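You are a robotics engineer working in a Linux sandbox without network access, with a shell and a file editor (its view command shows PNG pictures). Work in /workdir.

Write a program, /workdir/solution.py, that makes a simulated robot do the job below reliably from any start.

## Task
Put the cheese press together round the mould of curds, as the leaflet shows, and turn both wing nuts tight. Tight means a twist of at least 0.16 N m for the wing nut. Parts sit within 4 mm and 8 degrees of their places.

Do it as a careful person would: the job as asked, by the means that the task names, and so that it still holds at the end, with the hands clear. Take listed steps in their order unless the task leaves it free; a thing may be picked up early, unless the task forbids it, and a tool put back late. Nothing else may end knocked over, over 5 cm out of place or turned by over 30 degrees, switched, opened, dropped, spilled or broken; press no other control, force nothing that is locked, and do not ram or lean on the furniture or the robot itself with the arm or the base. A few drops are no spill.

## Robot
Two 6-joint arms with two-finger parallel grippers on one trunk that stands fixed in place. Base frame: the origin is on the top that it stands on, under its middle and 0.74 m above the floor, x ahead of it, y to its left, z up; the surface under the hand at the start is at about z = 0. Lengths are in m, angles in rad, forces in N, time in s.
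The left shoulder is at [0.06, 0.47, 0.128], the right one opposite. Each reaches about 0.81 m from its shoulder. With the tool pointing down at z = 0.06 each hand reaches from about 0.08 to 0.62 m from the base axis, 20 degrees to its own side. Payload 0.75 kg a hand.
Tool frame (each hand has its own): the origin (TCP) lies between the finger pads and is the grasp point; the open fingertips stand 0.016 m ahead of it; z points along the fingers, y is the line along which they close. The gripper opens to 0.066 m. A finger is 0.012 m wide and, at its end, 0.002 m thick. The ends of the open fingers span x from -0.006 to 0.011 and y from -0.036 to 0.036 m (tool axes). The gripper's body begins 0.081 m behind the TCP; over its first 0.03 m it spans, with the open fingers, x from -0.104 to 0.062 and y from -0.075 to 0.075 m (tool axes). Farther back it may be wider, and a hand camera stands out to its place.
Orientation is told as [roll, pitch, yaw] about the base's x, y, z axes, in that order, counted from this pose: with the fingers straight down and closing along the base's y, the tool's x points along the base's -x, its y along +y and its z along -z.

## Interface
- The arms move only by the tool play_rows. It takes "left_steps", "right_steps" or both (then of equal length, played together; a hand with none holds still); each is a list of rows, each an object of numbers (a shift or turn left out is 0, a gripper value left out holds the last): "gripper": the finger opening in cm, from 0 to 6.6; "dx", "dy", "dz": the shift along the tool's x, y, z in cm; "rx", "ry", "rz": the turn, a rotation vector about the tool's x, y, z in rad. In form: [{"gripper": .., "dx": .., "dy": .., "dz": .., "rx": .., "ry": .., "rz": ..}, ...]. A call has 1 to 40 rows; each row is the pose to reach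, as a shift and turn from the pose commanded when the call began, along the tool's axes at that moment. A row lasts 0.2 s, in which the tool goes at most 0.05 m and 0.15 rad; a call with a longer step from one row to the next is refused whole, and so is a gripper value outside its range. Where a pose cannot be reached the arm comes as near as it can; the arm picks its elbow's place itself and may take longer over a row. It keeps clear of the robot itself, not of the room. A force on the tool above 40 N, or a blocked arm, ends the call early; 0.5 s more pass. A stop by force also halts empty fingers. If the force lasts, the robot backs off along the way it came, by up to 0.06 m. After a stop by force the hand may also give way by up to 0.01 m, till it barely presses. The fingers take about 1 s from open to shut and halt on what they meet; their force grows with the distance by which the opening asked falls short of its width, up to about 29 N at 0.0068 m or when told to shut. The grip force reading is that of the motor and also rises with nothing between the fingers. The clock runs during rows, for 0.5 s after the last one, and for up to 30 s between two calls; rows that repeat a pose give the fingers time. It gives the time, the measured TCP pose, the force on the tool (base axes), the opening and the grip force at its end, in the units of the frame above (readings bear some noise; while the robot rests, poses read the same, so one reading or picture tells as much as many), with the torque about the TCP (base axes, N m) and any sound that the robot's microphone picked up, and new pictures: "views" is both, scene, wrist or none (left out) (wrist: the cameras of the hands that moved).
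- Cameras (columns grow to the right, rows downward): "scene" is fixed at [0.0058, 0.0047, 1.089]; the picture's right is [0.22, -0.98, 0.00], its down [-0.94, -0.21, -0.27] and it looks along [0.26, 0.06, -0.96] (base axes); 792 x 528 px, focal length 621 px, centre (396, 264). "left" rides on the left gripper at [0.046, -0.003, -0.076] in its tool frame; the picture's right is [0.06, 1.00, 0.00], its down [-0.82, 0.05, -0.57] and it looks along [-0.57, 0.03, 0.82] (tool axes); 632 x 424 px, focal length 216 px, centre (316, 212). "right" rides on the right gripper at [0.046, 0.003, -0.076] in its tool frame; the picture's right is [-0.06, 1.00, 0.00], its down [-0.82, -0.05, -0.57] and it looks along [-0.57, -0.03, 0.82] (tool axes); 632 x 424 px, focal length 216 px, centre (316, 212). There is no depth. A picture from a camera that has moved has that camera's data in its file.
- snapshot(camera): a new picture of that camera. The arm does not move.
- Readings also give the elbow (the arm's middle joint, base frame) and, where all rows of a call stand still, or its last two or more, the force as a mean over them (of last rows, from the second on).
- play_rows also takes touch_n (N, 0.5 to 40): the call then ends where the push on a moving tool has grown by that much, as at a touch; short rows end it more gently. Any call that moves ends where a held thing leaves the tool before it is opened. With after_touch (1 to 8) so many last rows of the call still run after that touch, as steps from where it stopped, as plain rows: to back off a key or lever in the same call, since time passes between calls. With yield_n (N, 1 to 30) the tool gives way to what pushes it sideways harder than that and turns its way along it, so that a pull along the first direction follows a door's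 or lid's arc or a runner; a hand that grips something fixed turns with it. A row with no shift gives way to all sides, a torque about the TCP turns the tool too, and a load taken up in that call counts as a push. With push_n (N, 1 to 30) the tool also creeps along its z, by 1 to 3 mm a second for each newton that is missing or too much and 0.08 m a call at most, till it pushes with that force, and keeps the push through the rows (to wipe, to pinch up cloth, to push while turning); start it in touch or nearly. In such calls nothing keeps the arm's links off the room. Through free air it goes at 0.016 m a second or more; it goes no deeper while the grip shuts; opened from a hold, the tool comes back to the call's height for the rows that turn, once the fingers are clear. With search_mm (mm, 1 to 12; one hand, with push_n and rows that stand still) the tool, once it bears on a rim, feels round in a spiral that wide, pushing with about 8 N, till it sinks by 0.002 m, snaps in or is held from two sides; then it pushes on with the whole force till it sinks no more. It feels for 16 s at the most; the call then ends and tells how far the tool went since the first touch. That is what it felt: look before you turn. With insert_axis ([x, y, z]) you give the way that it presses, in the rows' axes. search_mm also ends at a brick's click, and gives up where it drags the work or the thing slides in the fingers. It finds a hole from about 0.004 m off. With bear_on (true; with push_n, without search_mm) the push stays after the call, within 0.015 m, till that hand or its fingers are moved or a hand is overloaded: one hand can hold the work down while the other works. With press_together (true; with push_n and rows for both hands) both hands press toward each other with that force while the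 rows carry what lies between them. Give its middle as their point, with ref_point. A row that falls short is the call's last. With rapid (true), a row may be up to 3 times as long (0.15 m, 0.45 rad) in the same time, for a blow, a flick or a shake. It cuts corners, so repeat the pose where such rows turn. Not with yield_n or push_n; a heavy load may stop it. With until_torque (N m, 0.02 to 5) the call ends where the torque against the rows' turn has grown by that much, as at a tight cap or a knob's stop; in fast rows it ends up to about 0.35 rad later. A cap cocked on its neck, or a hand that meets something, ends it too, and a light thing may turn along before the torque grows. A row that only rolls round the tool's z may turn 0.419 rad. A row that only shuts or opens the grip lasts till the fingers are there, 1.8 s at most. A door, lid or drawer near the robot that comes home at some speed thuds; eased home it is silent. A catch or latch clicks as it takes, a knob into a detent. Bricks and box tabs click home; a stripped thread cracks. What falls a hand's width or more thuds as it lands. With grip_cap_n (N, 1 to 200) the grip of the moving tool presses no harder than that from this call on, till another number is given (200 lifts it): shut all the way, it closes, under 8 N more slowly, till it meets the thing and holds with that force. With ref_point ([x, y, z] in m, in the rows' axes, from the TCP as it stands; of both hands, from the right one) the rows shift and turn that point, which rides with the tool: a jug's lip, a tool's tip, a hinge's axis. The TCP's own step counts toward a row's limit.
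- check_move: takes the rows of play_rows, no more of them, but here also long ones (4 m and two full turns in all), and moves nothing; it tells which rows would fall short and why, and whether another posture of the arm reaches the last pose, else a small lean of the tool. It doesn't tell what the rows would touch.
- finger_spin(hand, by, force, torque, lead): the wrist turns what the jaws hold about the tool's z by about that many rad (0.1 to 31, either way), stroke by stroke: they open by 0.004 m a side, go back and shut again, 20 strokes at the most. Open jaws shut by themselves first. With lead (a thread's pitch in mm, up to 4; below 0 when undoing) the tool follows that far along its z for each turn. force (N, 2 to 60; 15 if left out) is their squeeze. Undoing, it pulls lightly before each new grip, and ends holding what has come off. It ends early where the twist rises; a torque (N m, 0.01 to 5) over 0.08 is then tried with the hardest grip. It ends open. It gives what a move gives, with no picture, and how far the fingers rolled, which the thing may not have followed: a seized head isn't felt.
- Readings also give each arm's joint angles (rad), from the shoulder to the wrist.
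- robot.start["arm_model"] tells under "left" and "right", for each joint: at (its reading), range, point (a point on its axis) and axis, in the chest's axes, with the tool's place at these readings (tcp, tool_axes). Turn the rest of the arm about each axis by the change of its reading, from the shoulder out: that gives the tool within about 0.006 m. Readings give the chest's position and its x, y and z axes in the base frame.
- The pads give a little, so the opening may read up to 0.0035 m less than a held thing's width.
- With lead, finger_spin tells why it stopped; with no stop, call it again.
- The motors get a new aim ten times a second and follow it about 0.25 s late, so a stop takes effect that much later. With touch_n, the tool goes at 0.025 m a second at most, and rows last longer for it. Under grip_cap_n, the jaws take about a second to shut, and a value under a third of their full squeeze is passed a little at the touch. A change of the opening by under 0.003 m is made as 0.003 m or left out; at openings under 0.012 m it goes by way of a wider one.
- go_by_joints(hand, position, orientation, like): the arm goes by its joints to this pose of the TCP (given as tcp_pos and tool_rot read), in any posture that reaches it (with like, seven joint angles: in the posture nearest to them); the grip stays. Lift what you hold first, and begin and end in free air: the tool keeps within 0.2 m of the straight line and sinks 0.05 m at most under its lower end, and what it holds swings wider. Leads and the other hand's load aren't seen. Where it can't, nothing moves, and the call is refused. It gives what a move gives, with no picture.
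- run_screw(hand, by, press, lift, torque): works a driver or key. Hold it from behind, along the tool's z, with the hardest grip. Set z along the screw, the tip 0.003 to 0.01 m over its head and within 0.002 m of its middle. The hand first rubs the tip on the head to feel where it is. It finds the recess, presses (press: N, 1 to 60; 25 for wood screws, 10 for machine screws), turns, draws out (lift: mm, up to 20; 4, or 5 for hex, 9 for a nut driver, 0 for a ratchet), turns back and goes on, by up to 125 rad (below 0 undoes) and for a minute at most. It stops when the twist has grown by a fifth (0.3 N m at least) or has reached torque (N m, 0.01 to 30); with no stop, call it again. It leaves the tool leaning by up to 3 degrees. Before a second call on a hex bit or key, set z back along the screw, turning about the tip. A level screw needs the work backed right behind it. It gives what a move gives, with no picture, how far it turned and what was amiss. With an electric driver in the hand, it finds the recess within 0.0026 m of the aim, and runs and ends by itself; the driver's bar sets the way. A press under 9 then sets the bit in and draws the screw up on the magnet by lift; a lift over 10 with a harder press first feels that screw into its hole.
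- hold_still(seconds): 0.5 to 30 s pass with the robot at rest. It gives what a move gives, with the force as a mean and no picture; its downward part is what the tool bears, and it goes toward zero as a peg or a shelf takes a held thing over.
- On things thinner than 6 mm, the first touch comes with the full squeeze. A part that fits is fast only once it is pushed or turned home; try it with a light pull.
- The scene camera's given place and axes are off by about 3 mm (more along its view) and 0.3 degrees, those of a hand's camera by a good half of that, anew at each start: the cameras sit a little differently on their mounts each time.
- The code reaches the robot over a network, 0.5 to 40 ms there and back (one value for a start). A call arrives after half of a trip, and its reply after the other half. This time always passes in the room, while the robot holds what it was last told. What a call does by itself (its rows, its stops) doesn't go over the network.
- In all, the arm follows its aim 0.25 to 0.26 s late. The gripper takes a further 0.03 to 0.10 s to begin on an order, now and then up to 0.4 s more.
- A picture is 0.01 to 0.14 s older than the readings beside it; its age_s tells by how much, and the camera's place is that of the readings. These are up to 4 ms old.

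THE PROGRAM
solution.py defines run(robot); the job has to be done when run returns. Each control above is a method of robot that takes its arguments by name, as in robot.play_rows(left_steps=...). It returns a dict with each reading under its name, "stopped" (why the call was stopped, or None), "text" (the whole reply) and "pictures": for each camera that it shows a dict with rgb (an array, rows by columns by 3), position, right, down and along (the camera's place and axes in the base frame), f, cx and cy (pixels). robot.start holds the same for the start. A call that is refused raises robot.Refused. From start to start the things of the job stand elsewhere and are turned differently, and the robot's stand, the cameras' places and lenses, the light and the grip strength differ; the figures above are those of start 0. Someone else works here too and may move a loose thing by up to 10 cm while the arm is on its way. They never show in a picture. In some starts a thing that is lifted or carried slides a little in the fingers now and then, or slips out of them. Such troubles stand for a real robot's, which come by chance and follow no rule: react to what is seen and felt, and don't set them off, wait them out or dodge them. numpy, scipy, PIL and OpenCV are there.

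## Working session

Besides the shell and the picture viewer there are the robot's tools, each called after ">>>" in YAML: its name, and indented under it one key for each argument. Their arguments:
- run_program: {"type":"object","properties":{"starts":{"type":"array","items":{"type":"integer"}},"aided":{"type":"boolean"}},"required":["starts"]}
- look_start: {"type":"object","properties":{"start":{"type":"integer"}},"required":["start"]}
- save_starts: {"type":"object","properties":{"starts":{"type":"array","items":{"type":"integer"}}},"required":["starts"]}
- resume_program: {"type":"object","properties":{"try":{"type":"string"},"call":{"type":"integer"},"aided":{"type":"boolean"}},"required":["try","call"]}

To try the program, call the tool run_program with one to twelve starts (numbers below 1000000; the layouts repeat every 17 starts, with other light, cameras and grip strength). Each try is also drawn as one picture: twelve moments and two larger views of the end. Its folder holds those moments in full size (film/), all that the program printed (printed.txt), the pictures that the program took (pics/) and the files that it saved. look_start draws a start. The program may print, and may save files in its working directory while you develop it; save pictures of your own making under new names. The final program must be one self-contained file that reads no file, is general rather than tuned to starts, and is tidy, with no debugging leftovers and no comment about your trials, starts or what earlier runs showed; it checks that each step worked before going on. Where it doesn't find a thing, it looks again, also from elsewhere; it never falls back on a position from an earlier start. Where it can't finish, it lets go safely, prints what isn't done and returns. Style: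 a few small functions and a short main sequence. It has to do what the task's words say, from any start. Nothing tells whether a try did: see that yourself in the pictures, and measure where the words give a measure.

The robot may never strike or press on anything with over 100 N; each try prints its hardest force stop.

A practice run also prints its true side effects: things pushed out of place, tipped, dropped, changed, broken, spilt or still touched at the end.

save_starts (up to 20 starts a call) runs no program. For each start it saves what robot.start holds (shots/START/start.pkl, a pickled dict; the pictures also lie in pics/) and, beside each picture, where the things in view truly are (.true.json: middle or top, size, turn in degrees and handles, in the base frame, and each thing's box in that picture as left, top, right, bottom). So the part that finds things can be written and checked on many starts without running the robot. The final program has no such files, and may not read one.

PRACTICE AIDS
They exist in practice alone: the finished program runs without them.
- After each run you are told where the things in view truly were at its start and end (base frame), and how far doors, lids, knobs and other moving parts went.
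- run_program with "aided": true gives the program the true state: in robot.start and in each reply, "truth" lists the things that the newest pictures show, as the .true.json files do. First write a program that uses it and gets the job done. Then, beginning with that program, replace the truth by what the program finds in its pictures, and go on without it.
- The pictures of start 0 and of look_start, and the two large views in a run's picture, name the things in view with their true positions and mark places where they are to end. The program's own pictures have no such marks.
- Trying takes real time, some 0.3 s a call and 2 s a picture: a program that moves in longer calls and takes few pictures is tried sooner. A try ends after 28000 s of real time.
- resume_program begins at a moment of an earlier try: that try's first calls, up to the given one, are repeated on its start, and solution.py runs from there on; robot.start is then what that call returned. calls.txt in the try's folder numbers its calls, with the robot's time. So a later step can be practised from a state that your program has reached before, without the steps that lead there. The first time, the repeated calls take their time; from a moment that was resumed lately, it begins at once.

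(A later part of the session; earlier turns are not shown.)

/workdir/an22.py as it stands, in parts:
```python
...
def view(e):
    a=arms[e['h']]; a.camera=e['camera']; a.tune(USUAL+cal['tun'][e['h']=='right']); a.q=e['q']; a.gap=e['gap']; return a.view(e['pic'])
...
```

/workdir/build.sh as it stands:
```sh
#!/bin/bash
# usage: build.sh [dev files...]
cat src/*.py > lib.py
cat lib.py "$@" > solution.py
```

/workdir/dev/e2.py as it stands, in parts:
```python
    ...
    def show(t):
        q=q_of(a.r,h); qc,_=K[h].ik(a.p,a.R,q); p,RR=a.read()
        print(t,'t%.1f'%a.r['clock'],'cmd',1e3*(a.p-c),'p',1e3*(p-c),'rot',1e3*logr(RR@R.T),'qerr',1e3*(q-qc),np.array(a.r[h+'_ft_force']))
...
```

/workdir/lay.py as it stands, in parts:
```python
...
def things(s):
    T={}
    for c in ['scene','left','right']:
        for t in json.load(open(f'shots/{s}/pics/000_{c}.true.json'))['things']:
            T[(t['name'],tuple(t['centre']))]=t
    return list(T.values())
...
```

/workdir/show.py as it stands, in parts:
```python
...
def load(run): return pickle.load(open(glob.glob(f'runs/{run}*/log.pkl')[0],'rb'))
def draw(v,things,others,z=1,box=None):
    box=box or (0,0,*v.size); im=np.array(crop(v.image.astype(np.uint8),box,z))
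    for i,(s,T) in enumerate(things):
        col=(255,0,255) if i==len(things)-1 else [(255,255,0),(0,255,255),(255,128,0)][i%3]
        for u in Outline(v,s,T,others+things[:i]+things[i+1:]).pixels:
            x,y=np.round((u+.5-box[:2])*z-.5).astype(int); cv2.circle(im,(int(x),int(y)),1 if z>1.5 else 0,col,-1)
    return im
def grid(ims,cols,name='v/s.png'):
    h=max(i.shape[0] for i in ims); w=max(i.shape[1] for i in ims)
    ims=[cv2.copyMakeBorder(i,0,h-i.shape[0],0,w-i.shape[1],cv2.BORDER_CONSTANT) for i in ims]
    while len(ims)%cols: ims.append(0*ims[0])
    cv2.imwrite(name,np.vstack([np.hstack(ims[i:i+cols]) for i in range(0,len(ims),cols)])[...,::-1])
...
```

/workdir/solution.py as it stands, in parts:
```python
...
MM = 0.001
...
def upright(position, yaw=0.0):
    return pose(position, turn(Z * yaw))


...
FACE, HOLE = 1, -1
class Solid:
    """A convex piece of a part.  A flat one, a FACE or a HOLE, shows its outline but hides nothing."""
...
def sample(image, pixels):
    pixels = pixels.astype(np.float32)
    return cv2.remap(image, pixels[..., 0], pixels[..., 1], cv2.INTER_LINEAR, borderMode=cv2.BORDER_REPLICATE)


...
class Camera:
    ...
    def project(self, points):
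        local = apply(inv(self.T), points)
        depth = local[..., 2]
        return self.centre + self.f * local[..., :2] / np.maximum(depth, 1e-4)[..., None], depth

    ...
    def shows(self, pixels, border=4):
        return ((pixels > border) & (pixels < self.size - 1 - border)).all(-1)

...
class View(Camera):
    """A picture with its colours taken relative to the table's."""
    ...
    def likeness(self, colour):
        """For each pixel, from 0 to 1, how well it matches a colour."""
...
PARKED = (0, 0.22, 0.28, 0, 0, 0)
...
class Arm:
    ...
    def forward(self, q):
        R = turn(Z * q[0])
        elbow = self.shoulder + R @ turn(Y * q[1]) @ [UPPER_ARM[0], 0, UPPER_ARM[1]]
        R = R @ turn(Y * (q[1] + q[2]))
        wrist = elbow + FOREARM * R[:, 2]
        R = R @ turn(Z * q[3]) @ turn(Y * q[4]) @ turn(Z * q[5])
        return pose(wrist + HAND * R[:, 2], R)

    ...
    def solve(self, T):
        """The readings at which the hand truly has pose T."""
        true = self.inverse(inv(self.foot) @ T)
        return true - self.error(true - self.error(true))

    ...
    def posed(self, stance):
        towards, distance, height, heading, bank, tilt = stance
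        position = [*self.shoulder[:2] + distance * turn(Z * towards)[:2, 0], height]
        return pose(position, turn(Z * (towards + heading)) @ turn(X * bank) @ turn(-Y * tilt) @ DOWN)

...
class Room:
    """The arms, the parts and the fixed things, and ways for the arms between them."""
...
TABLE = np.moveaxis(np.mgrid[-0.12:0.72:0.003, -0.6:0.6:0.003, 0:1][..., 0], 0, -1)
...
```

```bash
cd /workdir && cat src/h_handle.py src/i_nuts.py src/j_drag.py
```

```text
# ---------------------------------------------------------------- picking up and putting down

# How each part may be gripped: the jaws' direction on it (degrees), the place (x, y), how low the
# fingertips go, how much of the fingers bears on it, its width there and the opening beforehand (mm).
GRIPS = {
    "tray": [(0, 0, side * 61.2, 3.5, 9, 3, 24, -side * 4.5) for side in (1, -1)],
    "dish": [(0, 0, side * 54.3, 12.5, 9.5, 3.5, 24) for side in (1, -1)],
    "mould": [(0, 0, side * 50.2, 56, 14, 3, 24) for side in (1, -1)],
    "follower": [(0, 0, 0, 14, 15, 26, 48)],
    "block": [(0, 0, 0, 15, 18, 48, 66)],
    "bar": [(0, x, 0, 5, 15, 36, 48) for x in (0, -25, 25, -55, 55)],
    "gauge": [(0, 0, 0, 52, 16, 8, 30), (90, 0, 0, 52, 16, 24, 44)],
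    "spring": [(0, 0, 0, 14, 16, 19, 36)],
    "collar": [(0, 0, 0, 1, 7, 25, 42)],
    "nut": [(90, 0, 0, 9.5, 10, 40, 56)],
}
TILTS = np.array([0, 12, 22, 32, 42, 52, 65, 80, -15, -30, -45, -55, -70]) * DEG
HOVER = 0.035


class Grip:
    """A way to hold a part: the hand's pose on it, the part's width there and the opening beforehand."""

    def __init__(self, tilt, direction, x, y, low, depth, width, opening, bank=0):
        height = low + depth / 2 * np.cos(tilt) + 4.9 * abs(np.sin(tilt))
        R = turn(X * bank * DEG) @ turn(-Y * tilt) @ DOWN
        on_part = upright([0, 0, 0], direction * DEG) @ pose(np.array([x, y, height]) * MM, R)
        self.T = on_part @ pose(np.array([-PAD_X, 0, depth / 2 - 16]) * MM)
        self.cost = 1.2 * tilt ** 2 + 0.5 * (tilt < 0) + abs(x) / 40
        self.width, self.opening = width * MM, opening * MM


def turns(kind):
    """The turns about its own axis that leave a part looking the same."""
    step = 180 if kind in ("bar", "gauge", "nut") else 15
    return [upright([0, 0, 0], angle * DEG) for angle in range(0, 360, step)]


def best_hold(arm, obstacles, kind, T, grip, rise):
    """The cost and the hand pose of the best way to hold a part at pose T and to lift it by rise."""
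    hands = [T @ twist @ grip.T for twist in turns(kind)]
    options = sorted(((max(arm.strain(hand), arm.strain(moved(hand, Z * rise))), n) for n, hand in enumerate(hands)))
    best = (np.inf, None)
    for strain, n in options:
        if strain >= best[0]:
            break
        bodies = [arm.body(moved(hands[n], Z * rise * share), grip.opening) for share in (0, 0.5, 1)]
        bulk = [body[:len(HAND_SKIN)] for body in bodies]
        room = min(*map(obstacles.distance, bulk), bulk[0][:, 2].min())
        cost = strain + 0.01 / max(room, 1e-6)
        if room > 0.005 and cost < best[0] and min(map(obstacles.distance, bodies)) > 0.0015:
            best = (cost, hands[n])
    return best


def plans(room, part, goal, rise):
    """Ways to carry a part to its goal, the best first: cost, arm, grip, hand poses at both ends."""
    nest = [p for p in room.parts if (part.kind, p.kind) in (("dish", "tray"), ("follower", "mould"))]
    obstacles, found = Obstacles(room.fixed + room.things(part, *nest), table=False), []
    for arm, tilt, numbers in itertools.product(room.arms, TILTS, GRIPS[part.kind]):
        grip = Grip(tilt, *numbers)
        picking, start = best_hold(arm, obstacles, part.kind, part.T, grip, HOVER)
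        if picking < np.inf:
            putting, end = best_hold(arm, obstacles, part.kind, goal, grip, rise)
            if putting < np.inf:
                found.append((picking + 1.5 * putting + grip.cost, arm, grip, start, end))
    return sorted(found, key=lambda plan: plan[0])


STANDING = np.array([4 * MM, 4 * MM, 1 * MM, 0.25 * DEG, 0.25 * DEG, 5 * DEG])
IN_HAND = np.array([2 * MM] * 3 + [3 * DEG] * 3)


def is_round(part):
    return len(turns(part.kind)) > 2


def adopted(part, seen):
    """A part's pose as seen; a round part keeps the turn about its axis that it had."""
    if not is_round(part):
        return seen
    return moved(part.T, seen[:3, 3] - part.T[:3, 3], np.cross(part.T[:3, 2], seen[:3, 2]))


def confirm(room, arm, part):
    """Corrects the place of a part that rests near the hand, by a look at it."""
    view = arm.look()
    fit = locate(view, part.shape, part.T, STANDING, 20, room.things(part))
    note("pick", arm, view, part, fit)
    if fit.weakest < 0.42:
        raise Setback("the %s is not where it was" % part.kind)
    step = change(part.T, adopted(part, fit.T))
    part.T = moved(part.T, step[:3], Z * step[5])


def pick(room, arm, part, grip, hand):
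    """Takes a part off the table with the given grip, from about this hand pose."""
    on_part = inv(part.T) @ hand
    room.travel(arm, moved(hand, Z * HOVER), grip.opening)
    confirm(room, arm, part)
    arm.go(moved(part.T @ on_part, Z * 0.02))
    arm.settle(moved(part.T @ on_part, Z * 0.018), 1.2 * MM)
    confirm(room, arm, part)
    hand = part.T @ on_part
    arm.settle(moved(hand, Z * 0.016), 1.2 * MM)
    arm.sink(hand, (0, 0, 0), 3 * MM, give=8 * MM)
    arm.settle(hand, 0.7 * MM, tries=6)
    say("at grasp", mm(change(arm.hand, hand)))
    arm.held, arm.grasp = part, inv(arm.hand) @ part.T
    arm.grasp[1, 3] = inv(on_part)[1, 3]
    arm.set_gap(0.0)
    say("gap", arm.gap, grip.width, level=2)
    arm.go(moved(arm.hand, Z * HOVER), 0.01)
    say("lifted, gap", arm.gap, "force", arm.force)
    if not -0.005 < arm.gap - grip.width < 0.004:
        raise Setback("the %s is not in the fingers" % part.kind)


def lookout(room, arm, part, avoid=None):
    """Moves an arm to where its camera shows well a part on or over the press, from another side than avoid."""
    obstacles, options = room.obstacles(arm), []
    point = apply(part.T, part.skin.mean(0)) - 0.01 * Z
    near = 0.12 + 0.6 * np.ptp(part.skin, axis=0).max()
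    for _ in range(4000):
        side, rise, dip, roll, distance = room.random.uniform([-np.pi, 0.15, 0.2, -0.4, near], [np.pi, 0.95, 0.62, 0.4, near + 0.14])
        R = turn(Z * side) @ turn(Y * (np.pi / 2 + rise)) @ turn(Z * (roll - np.pi / 2))
        camera = pose(point - distance * R[:, 2], R @ turn(-X * dip))
        T = camera @ inv(arm.mount)
        apart = 1 if avoid is None else abs(np.sin(side - bearing(point - avoid)))
        if apart > 0.6 and arm.strain(T) < 2.2 and obstacles.distance(arm.body(T, OPEN)) >= 0.03:
            camera = Camera(arm.lens, camera, arm.hiders(T))
            counts = [len(Outline(camera, p.shape, p.T, room.things(p)).points) for p in (part, room.base)]
            options.append((counts[0] * np.sqrt(counts[1] * apart), T))
            if len(options) == 24:
                break
    for _, T in sorted(options, key=lambda option: -option[0])[:6]:
        poses = room.route(arm, arm.hand, T, OPEN, 40)
        if poses:
            arm.follow(poses, OPEN)
            return True
    return False


SHAKE = np.repeat([3 * MM, 0.6 * DEG], 3)
ROUGH = np.repeat([5 * MM, 1.7 * DEG], 3)
SEATED = np.array([1.2 * MM, 1.2 * MM, 0.5 * MM, 0.3 * DEG, 0.3 * DEG, 0.3 * DEG])
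CARRIED = np.array([4 * MM, 4 * MM, 2.5 * MM, 1.5 * DEG, 1.5 * DEG, 2 * DEG])


def press_view(room, arm):
    """A look at the press, with the camera's pose corrected by where the base shows; None if it does not."""
    view = arm.look()
    for reach in (0, 15, 45):
        fit = locate(view, BASE, room.base.T, ROUGH, reach, room.things(room.base))
        say("   base in view", mm(change(room.base.T, fit.T)), "%.2f/%d" % (fit.support, fit.count), level=2)
        if fit.support > 0.66 and fit.count > 100:
            if norm(change(room.base.T, fit.T)[[0, 1, 5]] / [4 * MM, 4 * MM, 2 * DEG]) > 1:
                room.move_base(levelled(fit.T, 0))
            view.T = room.base.T @ inv(fit.T) @ view.T
            return view
    return None


def press_views(room, arm, part, sides):
    """Views of a part on or over the press from that many sides, the first from where the arm is."""
    views = []
    for attempt in range(sides + 2):
        if attempt == 0 or lookout(room, arm, part, apply(room.base.T, views[0][1][:3, 3]) if views else None):
            view = press_view(room, arm)
            views += [(view, inv(room.base.T) @ view.T)] if view else []
        if len(views) == sides:
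            break
    if not views:
        raise Setback("the base does not show where it should be")
    for view, on_base in views:
        view.T = room.base.T @ on_base
    return [view for view, _ in views]


def in_hand(room, arm):
    """Checks by the hand's own camera how the part lies in the fingers; a clear change is taken over."""
    part, view = arm.held, arm.look()
    others = room.things(part)
    fit = locate(view, part.shape, part.T, IN_HAND, 14, others)
    note("in hand", arm, view, part, fit)
    seen = adopted(part, fit.T)
    if fit.weakest > 0.5 and norm(change(part.T, seen) / IN_HAND) > 1:
        arm.grasp = inv(arm.hand) @ seen


def measure(room, arm, part, sides=1):
    """Finds by the other arm's camera how a part lies on or over the base; tells how well it showed."""
    views = press_views(room, arm.other, part, sides)
    parts = [p for p in room.fitted() if p is not part] + [part]
    fits = [Fit(p.shape, p.T, SEATED * (1e-3 if p is room.base else 1)) for p in parts[:-1]] + [Fit(part.shape, part.T, CARRIED)]
    for p, fit in zip(parts[1:], fits[1:]):
        search(views, fit, room.things(p))
    refine(views, fits, room.things(*parts), shake=SHAKE)
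    note_all(room, views, parts, fits)
    for p, fit in zip(parts[1:-1], fits[1:-1]):
        if fit.weakest > 0.55 and fit.count > 150:
            p.seat = levelled(inv(room.base.T) @ adopted(p, fit.T), p.seat[2, 3])
    room.move_base(room.base.T)
    if fits[-1].support > 0.4:
        part.T = adopted(part, fits[-1].T)
        if arm.held:
            arm.grasp = inv(arm.hand) @ part.T
    return fits[-1].support


def lined_up(room, arm, planned, place, height):
    """The hand pose near the planned one that holds the part over its place on the base, at that height."""
    T = inv(room.base.T) @ planned @ arm.grasp
    yaw = bearing(T[:, 0]) - (0 if is_round(arm.held) else wrap(bearing(T[:, 0]), np.pi))
    return room.base.T @ upright([*place, height], yaw) @ inv(arm.grasp)


def feel_down(arm, T, step, within):
    """Lowers the held part to hand pose T; where it bears on a rim, it feels round for the way on."""
    point = arm.grasp[:3, 3]
    left = arm.sink(T, point, step)
    for radius, angle in itertools.product((1.2 * MM, 2.4 * MM), np.arange(7) * 60 * DEG):
        if left < within:
            break
        aside = moved(T, radius * turn(Z * angle)[:, 0])
        for _ in range(3):
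            arm.correct(aside, point, (1, 1, 0), Z * np.clip(arm.lag - arm.free_lag - 5 * MM, -1.5 * MM, 1.5 * MM))
            shift = arm.miss(aside, point)[0]
            say("   feel %.1f %.0f" % (radius * 1e3, angle / DEG), shift * 1e3, arm.force, level=2)
            if -shift[2] < left - 2 * MM:
                arm.sink(aside, point, step, gain=0.3)
            left = -arm.miss(aside, point)[0][2]
            if left < within or norm(shift[:2]) < 0.5 * MM:
                break
    return left < within


def line_up(room, arm, at, entry):
    """Brings the held part just above the height at which it begins to be guided, in line with its place."""
    part = arm.held
    arm.go(at(entry + 0.018))
    arm.sink(at(entry + 0.007), arm.grasp[:3, 3], 3 * MM)
    if measure(room, arm, part, sides=2) < 0.4:
        raise Setback("the %s does not show where it should be" % part.kind)
    report(room, arm)
    height = np.clip(part.T[2, 3] - 0.001, entry + 0.002, entry + 0.004)
    arm.settle(at(height), 0.4 * MM, arm.grasp[:3, 3])
    say("settled", arm.miss(at(height), arm.grasp[:3, 3])[0] * 1e3)


def let_go(arm, rise=0.04):
    arm.nudge(Z * 0.003)
    arm.held = None
    arm.set_gap(min(OPEN, arm.gap + 0.014))
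    arm.go(moved(arm.hand, Z * rise), 0.01)


def insert(room, arm, planned, guide, seat, entry):
    """Lowers the held part onto its seat; from the height entry on it is led by the guide."""
    part = arm.held

    def at(height, place=None):
        return lined_up(room, arm, planned, (guide.seat @ seat)[:2, 3] if place is None else place, height)

    room.travel(arm, at(entry + 0.035))
    in_hand(room, arm)
    lookout(room, arm.other, part)
    measure(room, arm, part)
    report(room, arm)
    for attempt in range(3):
        line_up(room, arm, at, entry)
        if feel_down(arm, at(entry - 0.004), 1.5 * MM, 1.5 * MM):
            say("entered", apply(inv(room.base.T) @ arm.hand, arm.grasp[:3, 3]) * 1e3)
            if feel_down(arm, at(seat[2, 3] - 0.008, seat[:2, 3]), 4 * MM, 0.011):
                break
        measure(room, arm, part)
        report(room, arm)
        arm.go(moved(arm.hand, Z * (entry + 0.025 - part.T[2, 3])), 0.01)
    else:
        raise Setback("the %s does not go in" % part.kind)
    room.things()
    report(room, arm)
    part.seat = levelled(inv(room.base.T) @ part.T, seat[2, 3])
    room.move_base(room.base.T)
    let_go(arm)
    measure(room, arm, part)
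    report(room, arm, part)
    part.seat = levelled(inv(room.base.T) @ part.T, seat[2, 3])
    room.move_base(room.base.T)

# ---------------------------------------------------------------- turning the wing nuts

ON_HUB = pose([0, 0, 0.0205], DOWN)
ON_ROD = np.array([2 * MM, 2 * MM, 2 * MM, 0.3 * DEG, 0.3 * DEG, 8 * DEG])
ROLL_END, WIDE = 1.6, 0.056


def roll_to(arm, angle, gap=None, step=0.35, **options):
    """Turns the wrist alone till its reading is about that angle."""
    by = angle - arm.aim[5]
    count = int(abs(by) / step) + 1
    arm.play([arm.aim + np.eye(6)[5] * by * (k + 1) / count for k in range(count)], gap, **options)


def over_nut(arm, nut):
    """The hand pose that takes a nut by its hub from above, with the wrist wound back."""
    hands = [nut.T @ twist @ ON_HUB for twist in turns("nut")]
    return min(hands, key=lambda T: abs(arm.solve(T)[5] - (ROLL_END - np.pi + 0.2)))


def find_nut(room, nut, views):
    fit, others = Fit(nut.shape, nut.T, ON_ROD), room.things(nut)
    search(views, fit, others)
    refine(views, [fit], others, shake=np.repeat([0.2 * MM, 0.1 * DEG], 3))
    note_all(room, views, [nut], [fit])
    if fit.support > 0.5:
        nut.T = levelled(fit.T, fit.T[2, 3])
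    return fit.support > 0.5


# ---------------------------------------------------------------- drawing the press nearer

RODS = np.array([[ROD_X, 0, 0], [-ROD_X, 0, 0]])
EASY_REACH = 0.505
TRAIL_LENGTH = 0.225


def rod_reach(room, T):
    """How far the farther rod is from its nearer arm, with the base at pose T."""
    return max(min(norm((rod - arm.shoulder)[:2]) for arm in room.arms) for rod in apply(T, RODS))


def dragged(T, rod, shift):
    """The base's pose once one of its rods has been pulled by a small shift."""
    out = unit(T[:3, :3] @ rod)
    spun = moved(T, spin=np.cross(out, shift) / TRAIL_LENGTH)
    return moved(spun, apply(T, rod) + shift - apply(spun, rod))


def drags(room):
    """Straight pulls on a rod that bring the press nearer and touch nothing: cost, rod, the base's poses."""
    press = room.fitted()
    obstacles = Obstacles(room.fixed + room.things(*press), table=False)
    points = np.vstack([apply(part.seat, part.skin[::2]) for part in press])
    needed, found = min(0.02, obstacles.distance(apply(room.base.T, points)) - 2 * MM), []
    for rod, angle in itertools.product(RODS, np.arange(0, 360, 12) * DEG):
        poses, best = [room.base.T], rod_reach(room, room.base.T) - 0.01
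        while len(poses) < 22 and best > EASY_REACH:
            poses = poses + [dragged(poses[-1], rod, 0.01 * turn(Z * angle)[:, 0])]
            clearance, reach = obstacles.distance(apply(poses[-1], points)), rod_reach(room, poses[-1])
            if clearance < needed:
                break
            if reach < best:
                best = reach
                found.append((max(reach, EASY_REACH) + 0.001 * len(poses) - 0.5 * clearance, rod, poses))
    return sorted(found, key=lambda drag: drag[0])


def rod_hold(room, rod, poses):
    """The arm and the hand pose that best hold a rod low down all along a pull; None if there is none."""
    press, options = room.fitted(), []
    start = apply(poses[0], rod) + 0.058 * Z
    around = Obstacles(room.fixed + room.things(*press))
    own = Obstacles([(part.shape, part.seat) for part in press])
    for arm, heading, tilt in itertools.product(room.arms, np.arange(-120, 121, 15) * DEG, np.array([52, 60, 70]) * DEG):
        hand = arm.posed([*arm.stance(pose(start))[:3], heading, 0, tilt]) @ pose([-PAD_X * MM, 0, -0.007])
        stages = [(moved(hand, apply(T, rod) - apply(poses[0], rod)), T) for T in poses[::4] + poses[-1:]]
        stages += [(H @ pose([0, 0, -0.035]), T) for H, T in (stages[0], stages[-1])]
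        strain = max(arm.strain(H) for H, _ in stages)
        if strain < np.inf:
            bodies = [(arm.body(H, 0.03), T) for H, T in stages]
            clearance = min(min(around.distance(body), own.distance(apply(inv(T), body))) for body, T in bodies)
            if clearance > 0.006:
                options.append((strain + 0.02 / clearance, arm, hand))
    return min(options, key=lambda option: option[0])[1:] if options else None


def plan_drag(room, enough):
    """The best pull that leaves no rod farther off than enough: arm, hand pose, rod, the base's poses."""
    for _, rod, poses in [drag for drag in drags(room) if rod_reach(room, drag[2][-1]) < enough][:12]:
        hold = rod_hold(room, rod, poses)
        if hold:
            return *hold, rod, poses
    return None
```

```bash
cd /workdir && cat dev/common.py dev/e7.py dev/e9.py dev/e10.py dev/e11.py && cat an33.py an40.py t1.py show.py && ls runs shots/0 shots/0/pics
```

```text
import pickle, time
np.set_printoptions(precision=2,suppress=True,linewidth=200)
NAMES={'cheese press base':'base','drip tray':'tray','draining dish':'dish','curd mould':'mould','wooden follower':'follower','pusher block':'block','pressure bar':'bar','pressure gauge':'gauge','press spring':'spring','brass collar':'collar','wing nut':'nut'}
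def truths(r): return [(NAMES[t['name']],t) for t in r.get('truth',[]) if t['name'] in NAMES]
def truth_pose(t): return upright([*t['centre'][:2],t['foot_top_z'][0]],t['yaw']*DEG)
def mm(d): return np.r_[d[:3]*1e3,d[3:]/DEG]
LOG=[]; VERB=1; LAST={}
def say(*a,level=1):
    if level<=VERB: print(*a)
    else: LAST.setdefault('more',[]).append(' '.join(map(str,a)))
    LAST.setdefault('all',[]).append(' '.join(map(str,a)))
def keep(view): return dict(image=cv2.imencode('.png',view.image.astype(np.uint8))[1],camera=view.T,f=view.f,centre=view.centre,table=view.table,front=[([(q.corners,q.colour,q.flat) for q in sh],T) for sh,T in view.front])
def note(tag,arm,view,part,fit):
    say('[%d] %s %s: moved'%(len(LOG),tag,part.kind),mm(change(part.T,fit.T)),'sup %.2f/%.2f n %d'%(fit.support,fit.weakest,fit.count))
    LOG.append(dict(tag=tag,views=[keep(view)],fits=[(part.kind,part.T.copy(),fit.T)],others=[(p.kind,p.T.copy()) for p in LAST['room'].parts if p is not part]))
def note_all(room,views,parts,fits):
    say('[%d] %d views'%(len(LOG),len(views)),' '.join('%s %.2f/%.2f/%d'%(p.kind[:3],f.support,f.weakest,f.count) for p,f in zip(parts,fits)),'moved',mm(change(parts[-1].T,fits[-1].T)))
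    LOG.append(dict(tag='measure',truth=sum((truths(r) for r in room.robot.shots[::-1][:2]),[]),views=[keep(v) for v in views],fits=[(p.kind,p.T.copy(),f.T) for p,f in zip(parts,fits)],others=[(p.kind,p.T.copy()) for p in room.parts if p not in parts]))
def dump():
    pickle.dump(LOG,open('log.pkl','wb')); open('all.txt','w').write('\n'.join(LAST.get('all',[])))
class Counter:
    def __init__(s,robot): s.r=robot; s.n=0; s.start=robot.start; s.Refused=robot.Refused; s.last=None; s.shots=[]
    def __getattr__(s,k):
        if k.startswith('__'): raise AttributeError(k)
        f=getattr(s.r,k)
        def call(**kw):
            s.n+=1; s.last=f(**kw)
            if k=='snapshot': s.shots=s.shots[-1:]+[s.last]
            return s.last
        return call
def checkpoint(room,tag):
    rb=room.robot; room.robot=None
    for a in room.arms: a.robot=None
    pickle.dump(dict(lens={a.side:dict(a.lens,rgb=np.zeros((424,632,1),np.uint8)) for a in room.arms},arms=[{k:v for k,v in vars(a).items() if k not in('held','other','lens')} for a in room.arms],held=[room.parts.index(a.held) if a.held else None for a in room.arms],parts=[(p.kind,p.T,p.seat) for p in room.parts],fixed=[([(s.corners,s.colour,s.flat) for s in sh],T) for sh,T in room.fixed]),open('state_%d.pkl'%rb.n,'wb'))
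    room.robot=rb
    for a in room.arms: a.robot=rb
    say('== checkpoint',tag,'call',rb.n)
def restore(robot,data):
    LENS=data.get('lens') or {k:dict(f=216.,cx=316,cy=212,rgb=np.zeros((424,632,1),np.uint8)) for k in('left','right')}
    room=Room.__new__(Room); room.robot=robot; room.random=np.random.default_rng(0)
    room.parts=[Part(k,T) for k,T,s in data['parts']]
    for p,(k,T,s) in zip(room.parts,data['parts']): p.seat=s
    room.base=room.parts[0]; room.fixed=[([Solid(c/MM,col,h) for c,col,h in sh],T) for sh,T in data['fixed']]; room.arms=[]
    for d,h in zip(data['arms'],data['held']):
        a=Arm.__new__(Arm); a.free_lag=0; vars(a).update(d); a.robot=robot; a.held=None if h is None else room.parts[h]; room.arms.append(a); a.lens=LENS[a.side]
    room.arms[1].other,room.arms[0].other=room.arms
    LAST['room']=room; return room
def aided_room(robot):
    room=LAST['room']=Room(robot)
    for a in room.arms:
        a.reset(a.posed(PARKED)); a.find_mount([robot.start['pictures'][a.side],a.picture()])
    sc=robot.snapshot(camera='scene')
    for n,t in truths(sc):
        T=truth_pose(t)
        if n=='nut': T=T@pose([0,0,.008],turn(X*np.pi/2))@pose([0,0,-.011])
        room.parts.append(Part(n,T))
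        if n=='gauge': room.fixed.append((HOLDER,T))
    room.base=room.parts[0]; room.base.seat=np.eye(4); add_leaflet(room,sc)
    return room
def true_rel(room,part):
    tr=sum((truths(r) for r in room.robot.shots[::-1][:2]),[])
    B=[t for n,t in tr if n=='base']; C=[t for n,t in tr if n==part.kind]
    if not B or not C: return None
    t=min(C,key=lambda t:norm(np.array(t['centre'])-part.T[:3,3])); B=truth_pose(B[0]); B[2,3]=0
    if abs(wrap(bearing(B[:,0])-bearing(room.base.T[:,0])))>1.5: B=B@upright([0,0,0],np.pi)
    return np.r_[apply(inv(B),t['centre'])[:2]*1e3,np.array(t['foot_top_z'])*1e3,wrap(t['yaw']*DEG-bearing(B[:,0]),np.pi)/DEG]
def report(room,arm,part=None,fresh=False):
    part=part or arm.held; room.things()
    if fresh: arm.other.picture()
    R=inv(room.base.T)@part.T; say('   believed',np.r_[R[:3,3]*1e3,R[:2,2]/DEG,wrap(bearing(R[:,0]),np.pi)/DEG].round(1),'true',np.round(true_rel(room,part),1) if true_rel(room,part) is not None else None)
def add_leaflet(room,r):
    for t in r['truth']:
        if t['name']=='leaflet': room.fixed.append((LEAFLET,upright([*t['centre'][:2],0],t['yaw']*DEG+np.pi/2)@pose([-.096,0,0])))
STEPS=[('tray','base',30,38),('dish','base',33,43),('mould','dish',38,55),('follower','mould',86,108),('block','follower',98,116),('bar','base',132,199.2),('gauge','bar',140,152),('spring','base',152,199.2),('spring','base',152,199.2),('collar','base',182,199.2),('collar','base',182,199.2)]
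def run(robot):
    robot=Counter(robot)
    try:
        if 'STATE' in globals(): robot.n=CALL0; room=restore(robot,STATE); len(room.fixed)<5 and add_leaflet(room,robot.snapshot(camera='scene'))
        else: room=aided_room(robot); calibrate(room); checkpoint(room,'calibrated')
        for n,(kind,guide,z,entry) in enumerate(STEPS):
            if n<len(room.fitted())-1: continue
            x=0 if kind not in('spring','collar') else ROD_X*(1 if n%2 else -1)
            guide=[p for p in room.parts if p.kind==guide][0]
            seat=pose([x,0,z*MM]); t=time.process_time()
            for attempt in range(2):
                P=sorted([(*p,part) for part in room.parts if part.kind==kind and part.seat is None for p in plans(room,part,room.base.T@seat,(entry-z)*MM+.03)],key=lambda p:p[0])
                cost,arm,grip,start,end,part=P[0]
                say('##',kind,arm.side,'cost %.2f'%cost,'pick',np.degrees(arm.stance(start)[3:]).round(),'put',np.degrees(arm.stance(end)[3:]).round(),'cpu %.1f'%(time.process_time()-t))
                room.park(arm.other)
                try:
                    pick(room,arm,part,grip,start); insert(room,arm,end,guide,X*x,z*MM,entry*MM); checkpoint(room,kind); break
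                except Setback as e:
                    say('SETBACK',e)
                    if 'left the tool' not in str(e) and 'fingers' not in str(e) and 'where it was' not in str(e): return
                    arm.held=None; arm.set_gap(.05); arm.reset(moved(arm.hand,Z*.03))
                    T=[truth_pose(t) for k,t in truths(robot.snapshot(camera='scene'))+truths(robot.snapshot(camera=arm.side)) if k==kind]
                    part.T=min(T,key=lambda T:norm(T[:3,3]-part.T[:3,3])); say('now at',part.T[:3,3])
    finally: dump()
def run(robot):
    robot=Counter(robot)
    try:
        robot.n=CALL0; room=restore(robot,STATE); len(room.fixed)<5 and add_leaflet(room,robot.snapshot(camera='scene'))
        P=[]
        for x in (ROD_X,-ROD_X):
          for yaw in range(0,180,15):
            seat=upright([x,0,.197],yaw*DEG)
            P+=[(*p,part,seat) for part in room.parts if part.kind=='nut' for p in plans(room,part,room.base.T@seat,.03)]
        P.sort(key=lambda p:p[0])
        for cost,arm,grip,start,end,part,seat in P[:1]: say('##',arm.side,'cost %.2f'%cost,'pick',np.degrees(arm.stance(start)[3:]).round(),'put',np.degrees(arm.stance(end)[3:]).round())
        cost,arm,grip,start,end,part,seat=P[0]
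        pick(room,arm,part,grip,start)
        for k in range(3): in_hand(room,arm); arm.play([arm.aim]*5); say(arm.gap)
        def at(h,spin=0): 
            T=inv(room.base.T)@end@arm.grasp
            return room.base.T@upright([*seat[:2,3],h],bearing(T[:,0])+spin)@inv(arm.grasp)
        room.travel(arm,at(ROD_TOP+.03)); in_hand(room,arm); lookout(room,arm.other,part); measure(room,arm,part); report(room,arm)
        line_up(room,arm,at,ROD_TOP); in_hand(room,arm); checkpoint(room,'over rod')
        left=arm.sink(at(ROD_TOP-.012),arm.grasp[:3,3],1*MM); say('left',left,arm.force); measure(room,arm,part); report(room,arm); arm.picture()
        checkpoint(room,'on rod')
    finally: dump()
def run(robot):
    robot=Counter(robot)
    try:
        robot.n=CALL0; room=restore(robot,STATE)
        arm=[a for a in room.arms if a.held][0]; nut=arm.held; room.things()
        nut.T=room.base.T@upright([-ROD_X,0,.198],bearing((inv(room.base.T)@nut.T)[:,0])); let_go(arm); room.park(arm.other)
        room.travel(arm,moved(over_nut(arm,nut),Z*.035),WIDE); q=arm.aim[5]
        v=[arm.look()]; roll_to(arm,q+np.pi); v.append(arm.look()); roll_to(arm,q); find_nut(room,nut,v)
        T=over_nut(arm,nut); arm.go(moved(T,Z*.015)); arm.sink(T,(0,0,0),3*MM); checkpoint(room,'at nut')
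        for k in range(9):
            T=over_nut(arm,nut); arm.settle(T,.6*MM); m=arm.miss(T,(0,0,0))[0]*1e3
            arm.play([arm.aim],0.0); g=arm.gap; t0=arm.torque[2]; q0=arm.q[5]; F0=arm.force; H=arm.hand
            roll_to(arm,ROLL_END); say(k,'miss',m,'gap',g,arm.gap,'Tz',t0,arm.torque[2],'rolled %.0f lag %.1f mrad'%((arm.q[5]-q0)/DEG,(arm.aim[5]-arm.q[5])*1e3),'F',arm.force-F0,'hand',mm(change(H,arm.hand))[:3])
            nut.T=moved(nut.T,(0,0,-.0006),-Z*(arm.q[5]-q0))
            arm.play([arm.aim],WIDE); v=[arm.look()]; roll_to(arm,ROLL_END-np.pi); say('   back Tz',arm.torque[2],'lag %.1f'%((arm.aim[5]-arm.q[5])*1e3)); v.append(arm.look()); find_nut(room,nut,v)
            say('   z %.1f'%(nut.T[2,3]*1e3),'true',[(t['centre'],t['foot_top_z'],t['yaw']) for n,t in truths(robot.last) if n=='nut'][:1],'yaw %.0f'%(bearing(nut.T[:,0])/DEG))
    finally: dump()
def run(robot):
    robot=Counter(robot)
    try:
        robot.n=CALL0; room=restore(robot,STATE); len(room.fixed)<5 and add_leaflet(room,robot.snapshot(camera='scene'))
        L,R=room.arms; P=np.array([.40,.09,.16])
        T=pose(P,turn(Z*0)@DOWN); room.travel(L,T,0.0)
        best=[]
        for h in range(-60,61,10):
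          for t in (45,55,65):
            for d in (.10,.12):
              for flip in (0,):
                s=R.stance(pose(P)); s[3:]=h*DEG+flip*np.pi,0,t*DEG*(1-2*flip); H=R.posed(s); C=H@R.mount
                u=np.r_[H[:2,2],0]; u=unit(u); H=moved(H,P-u*(d+.05)-C[:3,3]-Z*.01)
                if R.reaches(H): best.append((R.strain(H)+.02/max(1e-4,room.obstacles(R).distance(R.body(H,OPEN)))+abs(apply(inv(H@R.mount),P)[1])*20,h,t,d,flip,H))
        b=min(best,key=lambda b:b[0]); say(b[:5]); H=b[5]; room.travel(R,H,OPEN)
        u=P-(R.hand@R.mount)[:3,3]; want=bearing(u)-bearing(L.hand[:,1]); q=L.aim[5]-wrap(want,np.pi); q=wrap(q+np.pi/2,np.pi)-np.pi; say(q)
        for k,g in ((0,0),(2,0),(1,0),(1,.03)):
            roll_to(L,q+k*np.pi/2,g); v=R.look(); LOG.append(dict(views=[keep(v)],hand=L.hand,gap=L.gap))
    finally: dump()
from solution import *
from lay import things
import sys,json
from multiprocessing import Pool
class Fake:
    def __init__(s,start): s.start=start
def job(s):
    st=pickle.load(open(f'shots/{s}/start.pkl','rb')); v=View(st['pictures']['scene']); all_=things(s)+things(s%17)+things(s%17+17); tr=[t for t in all_ if t['name'] in NAMES]; out=[]
    room=Room(Fake(st)); T,sc=find_leaflet(v); L=[t for t in all_ if t['name']=='leaflet']; t0=time.time()
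    out.append('%d leaf %.2f %s'%(s,sc,((T[:2,3]-L[0]['centre'][:2]+[.096,0])*1e3).round() if L else T[:2,3])); room.fixed.append((LEAFLET,T))
    for kind in LOOKS:
        C=[np.array(t['centre'][:2]) for t in tr if NAMES[t['name']]==kind]; LAST['all']=[]
        for p,l in zip(notice(room,v,kind),LAST['all']):
            d=min([norm(apply(p.T,[0,0,.011*(kind=='nut')])[:2]-c) for c in C]+[1]); out.append(kind[:3]+l[-3:]+('' if d<.02 else '!FALSE(%.2f,%.2f)'%tuple(p.T[:2,3]))+('^' if (lean(p.T)>1)!=(kind=='nut') else ''))
    return ' '.join(out)+' %.0fs'%(time.time()-t0)
if __name__=='__main__':
    for r in Pool(2).map(job,list(map(int,sys.argv[1:])) or range(0,34,2)): print(r)
from solution import *
from lay import things
import show
ims=[]
for s in (14,16,18,26):
    st=pickle.load(open(f'shots/{s}/start.pkl','rb')); v=View(st['pictures']['scene']); im=v.image.astype(np.uint8).copy(); T,_=find_leaflet(v)
    p=v.project(apply(T,[[0,-.21,0],[0,.21,0]]))[0].astype(int); cv2.line(im,tuple(p[0].tolist()),tuple(p[1].tolist()),(255,0,255),2); ims.append(im)
show.grid(ims,2)
for s in (0,2,4,6,8,10,14,20):
    st=pickle.load(open(f'shots/{s}/start.pkl','rb')); v=View(st['pictures']['scene']); o=[]
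    for t in things(s):
        k=NAMES.get(t['name'])
        if k in('base','tray','gauge'):
            T=truth_pose(t); sh=SHAPES[k]+HOLDER*(k=='gauge'); f=locate(v,sh,T,ON_TABLE,20,[],slide=True); o.append('%s %.2f %.2f %.2f %.2f'%(k,f.support,f.weakest,*standing_out(v,sh,f.T,LOOKS[k][0],[])))
    print(s,o)
from solution import *
from lay import things
import sys
from multiprocessing import Pool
class Fake:
    def __init__(s,start): s.start=start
def job(s):
    room=Room(Fake(pickle.load(open(f'shots/{s}/start.pkl','rb')))); tr=things(s)+things(s+17); seen=set()
    for t in tr:
        key=(t['name'],*np.round(t['centre'][:2],1))
        if t['name'] in NAMES and not any(p.kind==NAMES[t['name']] and norm(p.T[:2,3]-t['centre'][:2])<.03 for p in room.parts):
            T=truth_pose(t); n=NAMES[t['name']]
            if n=='nut': T=T@NUT_LYING
            room.parts.append(Part(n,T))
            if n=='gauge': room.fixed.append((HOLDER,T))
    add_leaflet(room,dict(truth=[t for t in tr if t['name']=='leaflet'][:1]))
    room.base=[p for p in room.parts if p.kind=='base'][0]; room.base.seat=np.eye(4); out=[]; t0=time.time()
    for a in room.arms: a.q=a.solve(a.posed(PARKED))
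    for n,(kind,guide,z,entry) in enumerate(STEPS+[('nut','base',198,199.2)]*2):
        if rod_reach(room,room.base.T)>.535:
            d=plan_drag(room,.52)
            if d: out.append('DRAG %s %.2f>%.2f %dcm'%(d[0].side[0],rod_reach(room,room.base.T),rod_reach(room,d[3][-1]),len(d[3])-1)); room.move_base(d[3][-1])
        x=0 if kind not in('spring','collar','nut') else ROD_X*(1 if n%2 else -1); seat=pose([x,0,z*MM]); seats=[seat@upright([0,0,0],a*DEG) for a in range(0,180 if kind=='nut' else 1,15)]
        P=sorted([(*p,part) for part in room.parts if part.kind==kind and part.seat is None for st in seats for p in plans(room,part,room.base.T@st,(entry-z)*MM+.03)],key=lambda p:p[0])
        if P:
            cost,arm,grip,start,end,part=P[0]; r0=room.route(arm,arm.posed(PARKED),moved(start,Z*HOVER),grip.opening); arm.held,arm.grasp=part,inv(start)@part.T
            r=room.route(arm,moved(start,Z*HOVER),moved(end,Z*((entry-z)*MM+.03)),grip.width); arm.held=None
            out.append('%s:%s%.0f/%.0f%s'%(kind[:3],arm.side[0],arm.stance(end)[5]/DEG,cost,'' if r and r0 else ' NOROUTE'))
        else: out.append(kind[:3]+':NONE'); part=[p for p in room.parts if p.kind==kind and p.seat is None]; part=part[0] if part else None
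        if part: part.seat=seat; room.move_base(room.base.T)
    return '%d %s | %.2f %.0fs'%(s,' '.join(out),rod_reach(room,room.base.T),time.time()-t0)
if __name__=='__main__':
    for r in Pool(2).map(job,list(map(int,sys.argv[1:])) or range(17)): print(r)
from dbg import *
import sys
def view_of(e):
    v=View(dict(f=e['f'],cx=e['centre'][0]+.5,cy=e['centre'][1]+.5,rgb=cv2.imdecode(e['image'],1)),e['camera'],table=e['table'])
    v.front=[([Solid(c/MM,col,h) for c,col,h in sh],T) for sh,T in e['front']]
    return v
def load(run): return pickle.load(open(glob.glob(f'runs/{run}*/log.pkl')[0],'rb'))
def draw(v,things,others,z=1,box=None):
    box=box or (0,0,*v.size); im=np.array(crop(v.image.astype(np.uint8),box,z))
    for i,(s,T) in enumerate(things):
        col=(255,0,255) if i==len(things)-1 else [(255,255,0),(0,255,255),(255,128,0)][i%3]
        for u in Outline(v,s,T,others+things[:i]+things[i+1:]).pixels:
            x,y=np.round((u+.5-box[:2])*z-.5).astype(int); cv2.circle(im,(int(x),int(y)),1 if z>1.5 else 0,col,-1)
    return im
def grid(ims,cols,name='v/s.png'):
    h=max(i.shape[0] for i in ims); w=max(i.shape[1] for i in ims)
    ims=[cv2.copyMakeBorder(i,0,h-i.shape[0],0,w-i.shape[1],cv2.BORDER_CONSTANT) for i in ims]
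    while len(ims)%cols: ims.append(0*ims[0])
    cv2.imwrite(name,np.vstack([np.hstack(ims[i:i+cols]) for i in range(0,len(ims),cols)])[...,::-1])
if __name__=='__main__':
    # show.py run cols 12 13z80 ...   (zN: crop of N px half-size round the last fit)
    L=load(sys.argv[1]); ims=[]
    for a in sys.argv[3:]:
        i,_,half=a.partition('z'); i,_,only=i.partition('.'); e=L[int(i)]
        for j,ve in enumerate(e['views']):
            if only and str(j) not in only: continue
            v=view_of(ve); things=[(SHAPES[k],T) for k,G,T in e['fits']]; oth=[(SHAPES[k],T) for k,T in e['others']]
            if half:
                h=int(half); c=v.project(apply(things[-1][1],np.vstack([s.corners for s in things[-1][0]]).mean(0)))[0].clip(h,v.size-h).astype(int)
                im=draw(v,things,oth,210/h,(c[0]-h,c[1]-h,c[0]+h,c[1]+h))
            else: im=draw(v,things,oth)
            cv2.putText(im,'%s.%d %s'%(i,j,e['fits'][-1][0]),(4,16),0,.55,(255,255,0),2); ims.append(im)
    grid(ims,int(sys.argv[2]))
runs:
002_start0
003_start0
004_start0
005_start3
005_start4
005_start5
006_start13
007_start13
008_start13
009_start13
010_start14
011_start14
012_start14
013_start14
014_start14
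015_start14
016_start14
018_start14
019_start14
020_start14
021_start14
022_start14
023_start14
024_start14
025_start14
026_start14

shots/0:
pics
start.pkl

shots/0/pics:
000_left.json
000_left.png
000_left.true.json
000_right.json
000_right.png
000_right.true.json
000_scene.json
000_scene.png
000_scene.true.json
```

View /workdir/start0/pics/000_scene.png

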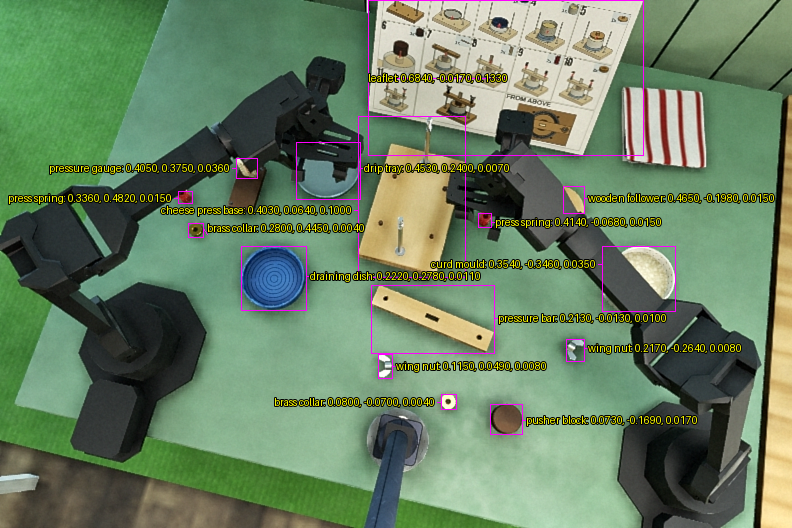

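```bash
cd /workdir && cat lay.py && ./build.sh dev/common.py dev/e7.py && cat > an41.py <<'E'
from solution import *
from lay import things
class Fake:
    def __init__(s,start): s.start=start
for s in (0,1,2,3,5,14):
    print(s,[{k:v for k,v in t.items() if k not in('name','box','handles')} for t in things(s) if t['name']=='leaflet'][:1])
lo=[]
for s in range(34):
    room=Room(Fake(pickle.load(open(f'shots/{s}/start.pkl','rb'))))
    for a in room.arms:
        q1=a.solve(a.posed(PARKED)); z=[a.forward(a.q+(q1-a.q)*k)[2,3] for k in np.linspace(0,1,20)]; lo.append((z[0],min(z)))
print(np.array(lo).min(0),np.array(lo).max(0))
E
python an41.py
```

```text
import json, numpy as np
def things(s):
    T={}
    for c in ['scene','left','right']:
        for t in json.load(open(f'shots/{s}/pics/000_{c}.true.json'))['things']:
            T[(t['name'],tuple(t['centre']))]=t
    return list(T.values())
if __name__=='__main__':
  for s in range(17):
    T=things(s)
    b=[t for t in T if 'base' in t['name']][0]
    c=np.array(b['centre'][:2]); a=np.radians(b['yaw']); u=np.array([np.cos(a),np.sin(a)])
    L=np.array([.06,.47]);R=np.array([.06,-.47])
    f=lambda p:'L%.3f R%.3f'%(np.linalg.norm(p-L),np.linalg.norm(p-R))
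    worst=max((min(np.linalg.norm(np.array(t['centre'][:2])-S) for S in (L,R)),t['name']) for t in T if t['name'] not in('leaflet','cheese press base','dairy towel','garden cabbage'))
    near=min((min(np.linalg.norm(np.array(t['centre'][:2])-S) for S in (L,R)),t['name']) for t in T)
    print(s,c,b['yaw'],'centre',f(c),'| rod',f(c+.09*u),'| rod',f(c-.09*u), 'far part %.3f %s'%worst, 'near %.3f %s'%near)
  for z in (0,.03,.06,.1,.15,.18,.2,.22,.25): print(z,[round(np.sqrt(.605**2-(z+.2*np.cos(t)-.128)**2)+.2*np.sin(t),3) for t in np.radians([0,10,20,30,45,60,90])])
0 [{'centre': [0.684, -0.017, 0.133], 'size': [0.42, 0.193, 0.265], 'yaw': -90.0, 'tilt': 0, 'foot_top_z': [0.0, 0.265]}]
1 [{'centre': [0.694, -0.07, 0.133], 'size': [0.42, 0.193, 0.265], 'yaw': -90.0, 'tilt': 0, 'foot_top_z': [0.0, 0.265]}]
2 [{'centre': [0.625, -0.062, 0.133], 'size': [0.42, 0.193, 0.265], 'yaw': -91.0, 'tilt': 0, 'foot_top_z': [0.0, 0.265]}]
3 [{'centre': [0.644, -0.02, 0.133], 'size': [0.42, 0.193, 0.265], 'yaw': -90.0, 'tilt': 0, 'foot_top_z': [0.0, 0.265]}]
5 [{'centre': [0.636, -0.008, 0.133], 'size': [0.42, 0.193, 0.265], 'yaw': -93.0, 'tilt': 0, 'foot_top_z': [0.0, 0.265]}]
14 [{'centre': [0.593, -0.007, 0.133], 'size': [0.42, 0.193, 0.265], 'yaw': -90.0, 'tilt': 0, 'foot_top_z': [0.0, 0.265]}]
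[0.2 0.2] [0.33 0.28]
```

```bash
cd /workdir && cat > an42.py <<'E'
from solution import *
from lay import things
import show
SHEET=[Solid([(z/2,y,z) for y in (-210,210) for z in (0,265)],"white",FACE)]
def find_leaflet(view):
    white=view.likeness("white")
    inside=np.array([(z/2,y,z) for z in (8,20,60,120) for y in range(-200,201,20)])*MM
    outside=np.array([(-10,y,0) for y in range(-200,201,20)]+[(z/2,y,z) for z in range(10,130,12) for y in (-225,225)])*MM
    places=TABLE[::2,::2]
    def mean(points):
        px=view.project(places.reshape(-1,1,3)+points)[0]
        return (sample(white,px)*view.shows(px)).mean(1)
    score=mean(inside)-mean(outside)
    return upright(places.reshape(-1,3)[score.argmax()]),score.max()
ims=[]
for s in range(34):
    st=pickle.load(open(f'shots/{s}/start.pkl','rb')); v=View(st['pictures']['scene']); T,sc=find_leaflet(v)
    L=[t for t in things(s)+things(s%17) if t['name']=='leaflet']
    print(s,'%.2f'%sc,((T[:2,3]-L[0]['centre'][:2]+[.096,0])*1e3).round() if L else None,end=' | ')
    if s in (14,16,18,26): ims.append(show.draw(v,[(SHEET,T)],[]))
show.grid(ims,2)
E
python an42.py
```

```text
0 0.75 [-0. -1.] | 1 0.80 [ 2. -2.] | 2 0.58 [ -1. -10.] | 3 0.67 [-2.  2.] | 4 0.65 [-3. 11.] | 5 0.59 [-6. -4.] | 6 0.72 [0. 8.] | 7 0.76 [1. 2.] | 8 0.74 [ -8. -13.] | 9 0.60 [ 1. -5.] | 10 0.73 [2. 2.] | 11 0.76 [-3.  8.] | 12 0.80 None | 13 0.66 None | 14 0.57 [-5. 25.] | 15 0.77 [2. 9.] | 16 0.69 [-1.  0.] | 17 0.53 [ -0. -61.] | 18 0.72 [14.  4.] | 19 0.55 [ 5. -4.] | 20 0.70 [ 4. -4.] | 21 0.55 [  9. 143.] | 22 0.62 [ 0. -4.] | 23 0.78 [-6. -4.] | 24 0.70 [1. 8.] | 25 0.61 [-8. 11.] | 26 0.67 [1. 7.] | 27 0.81 [-4.  2.] | 28 0.79 [ -9. -10.] | 29 0.80 None | 30 0.59 [-8. -6.] | 31 0.51 [ 49. -17.] | 32 0.74 [ -4. -21.] | 33 0.72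 [-1.  0.] | 
```

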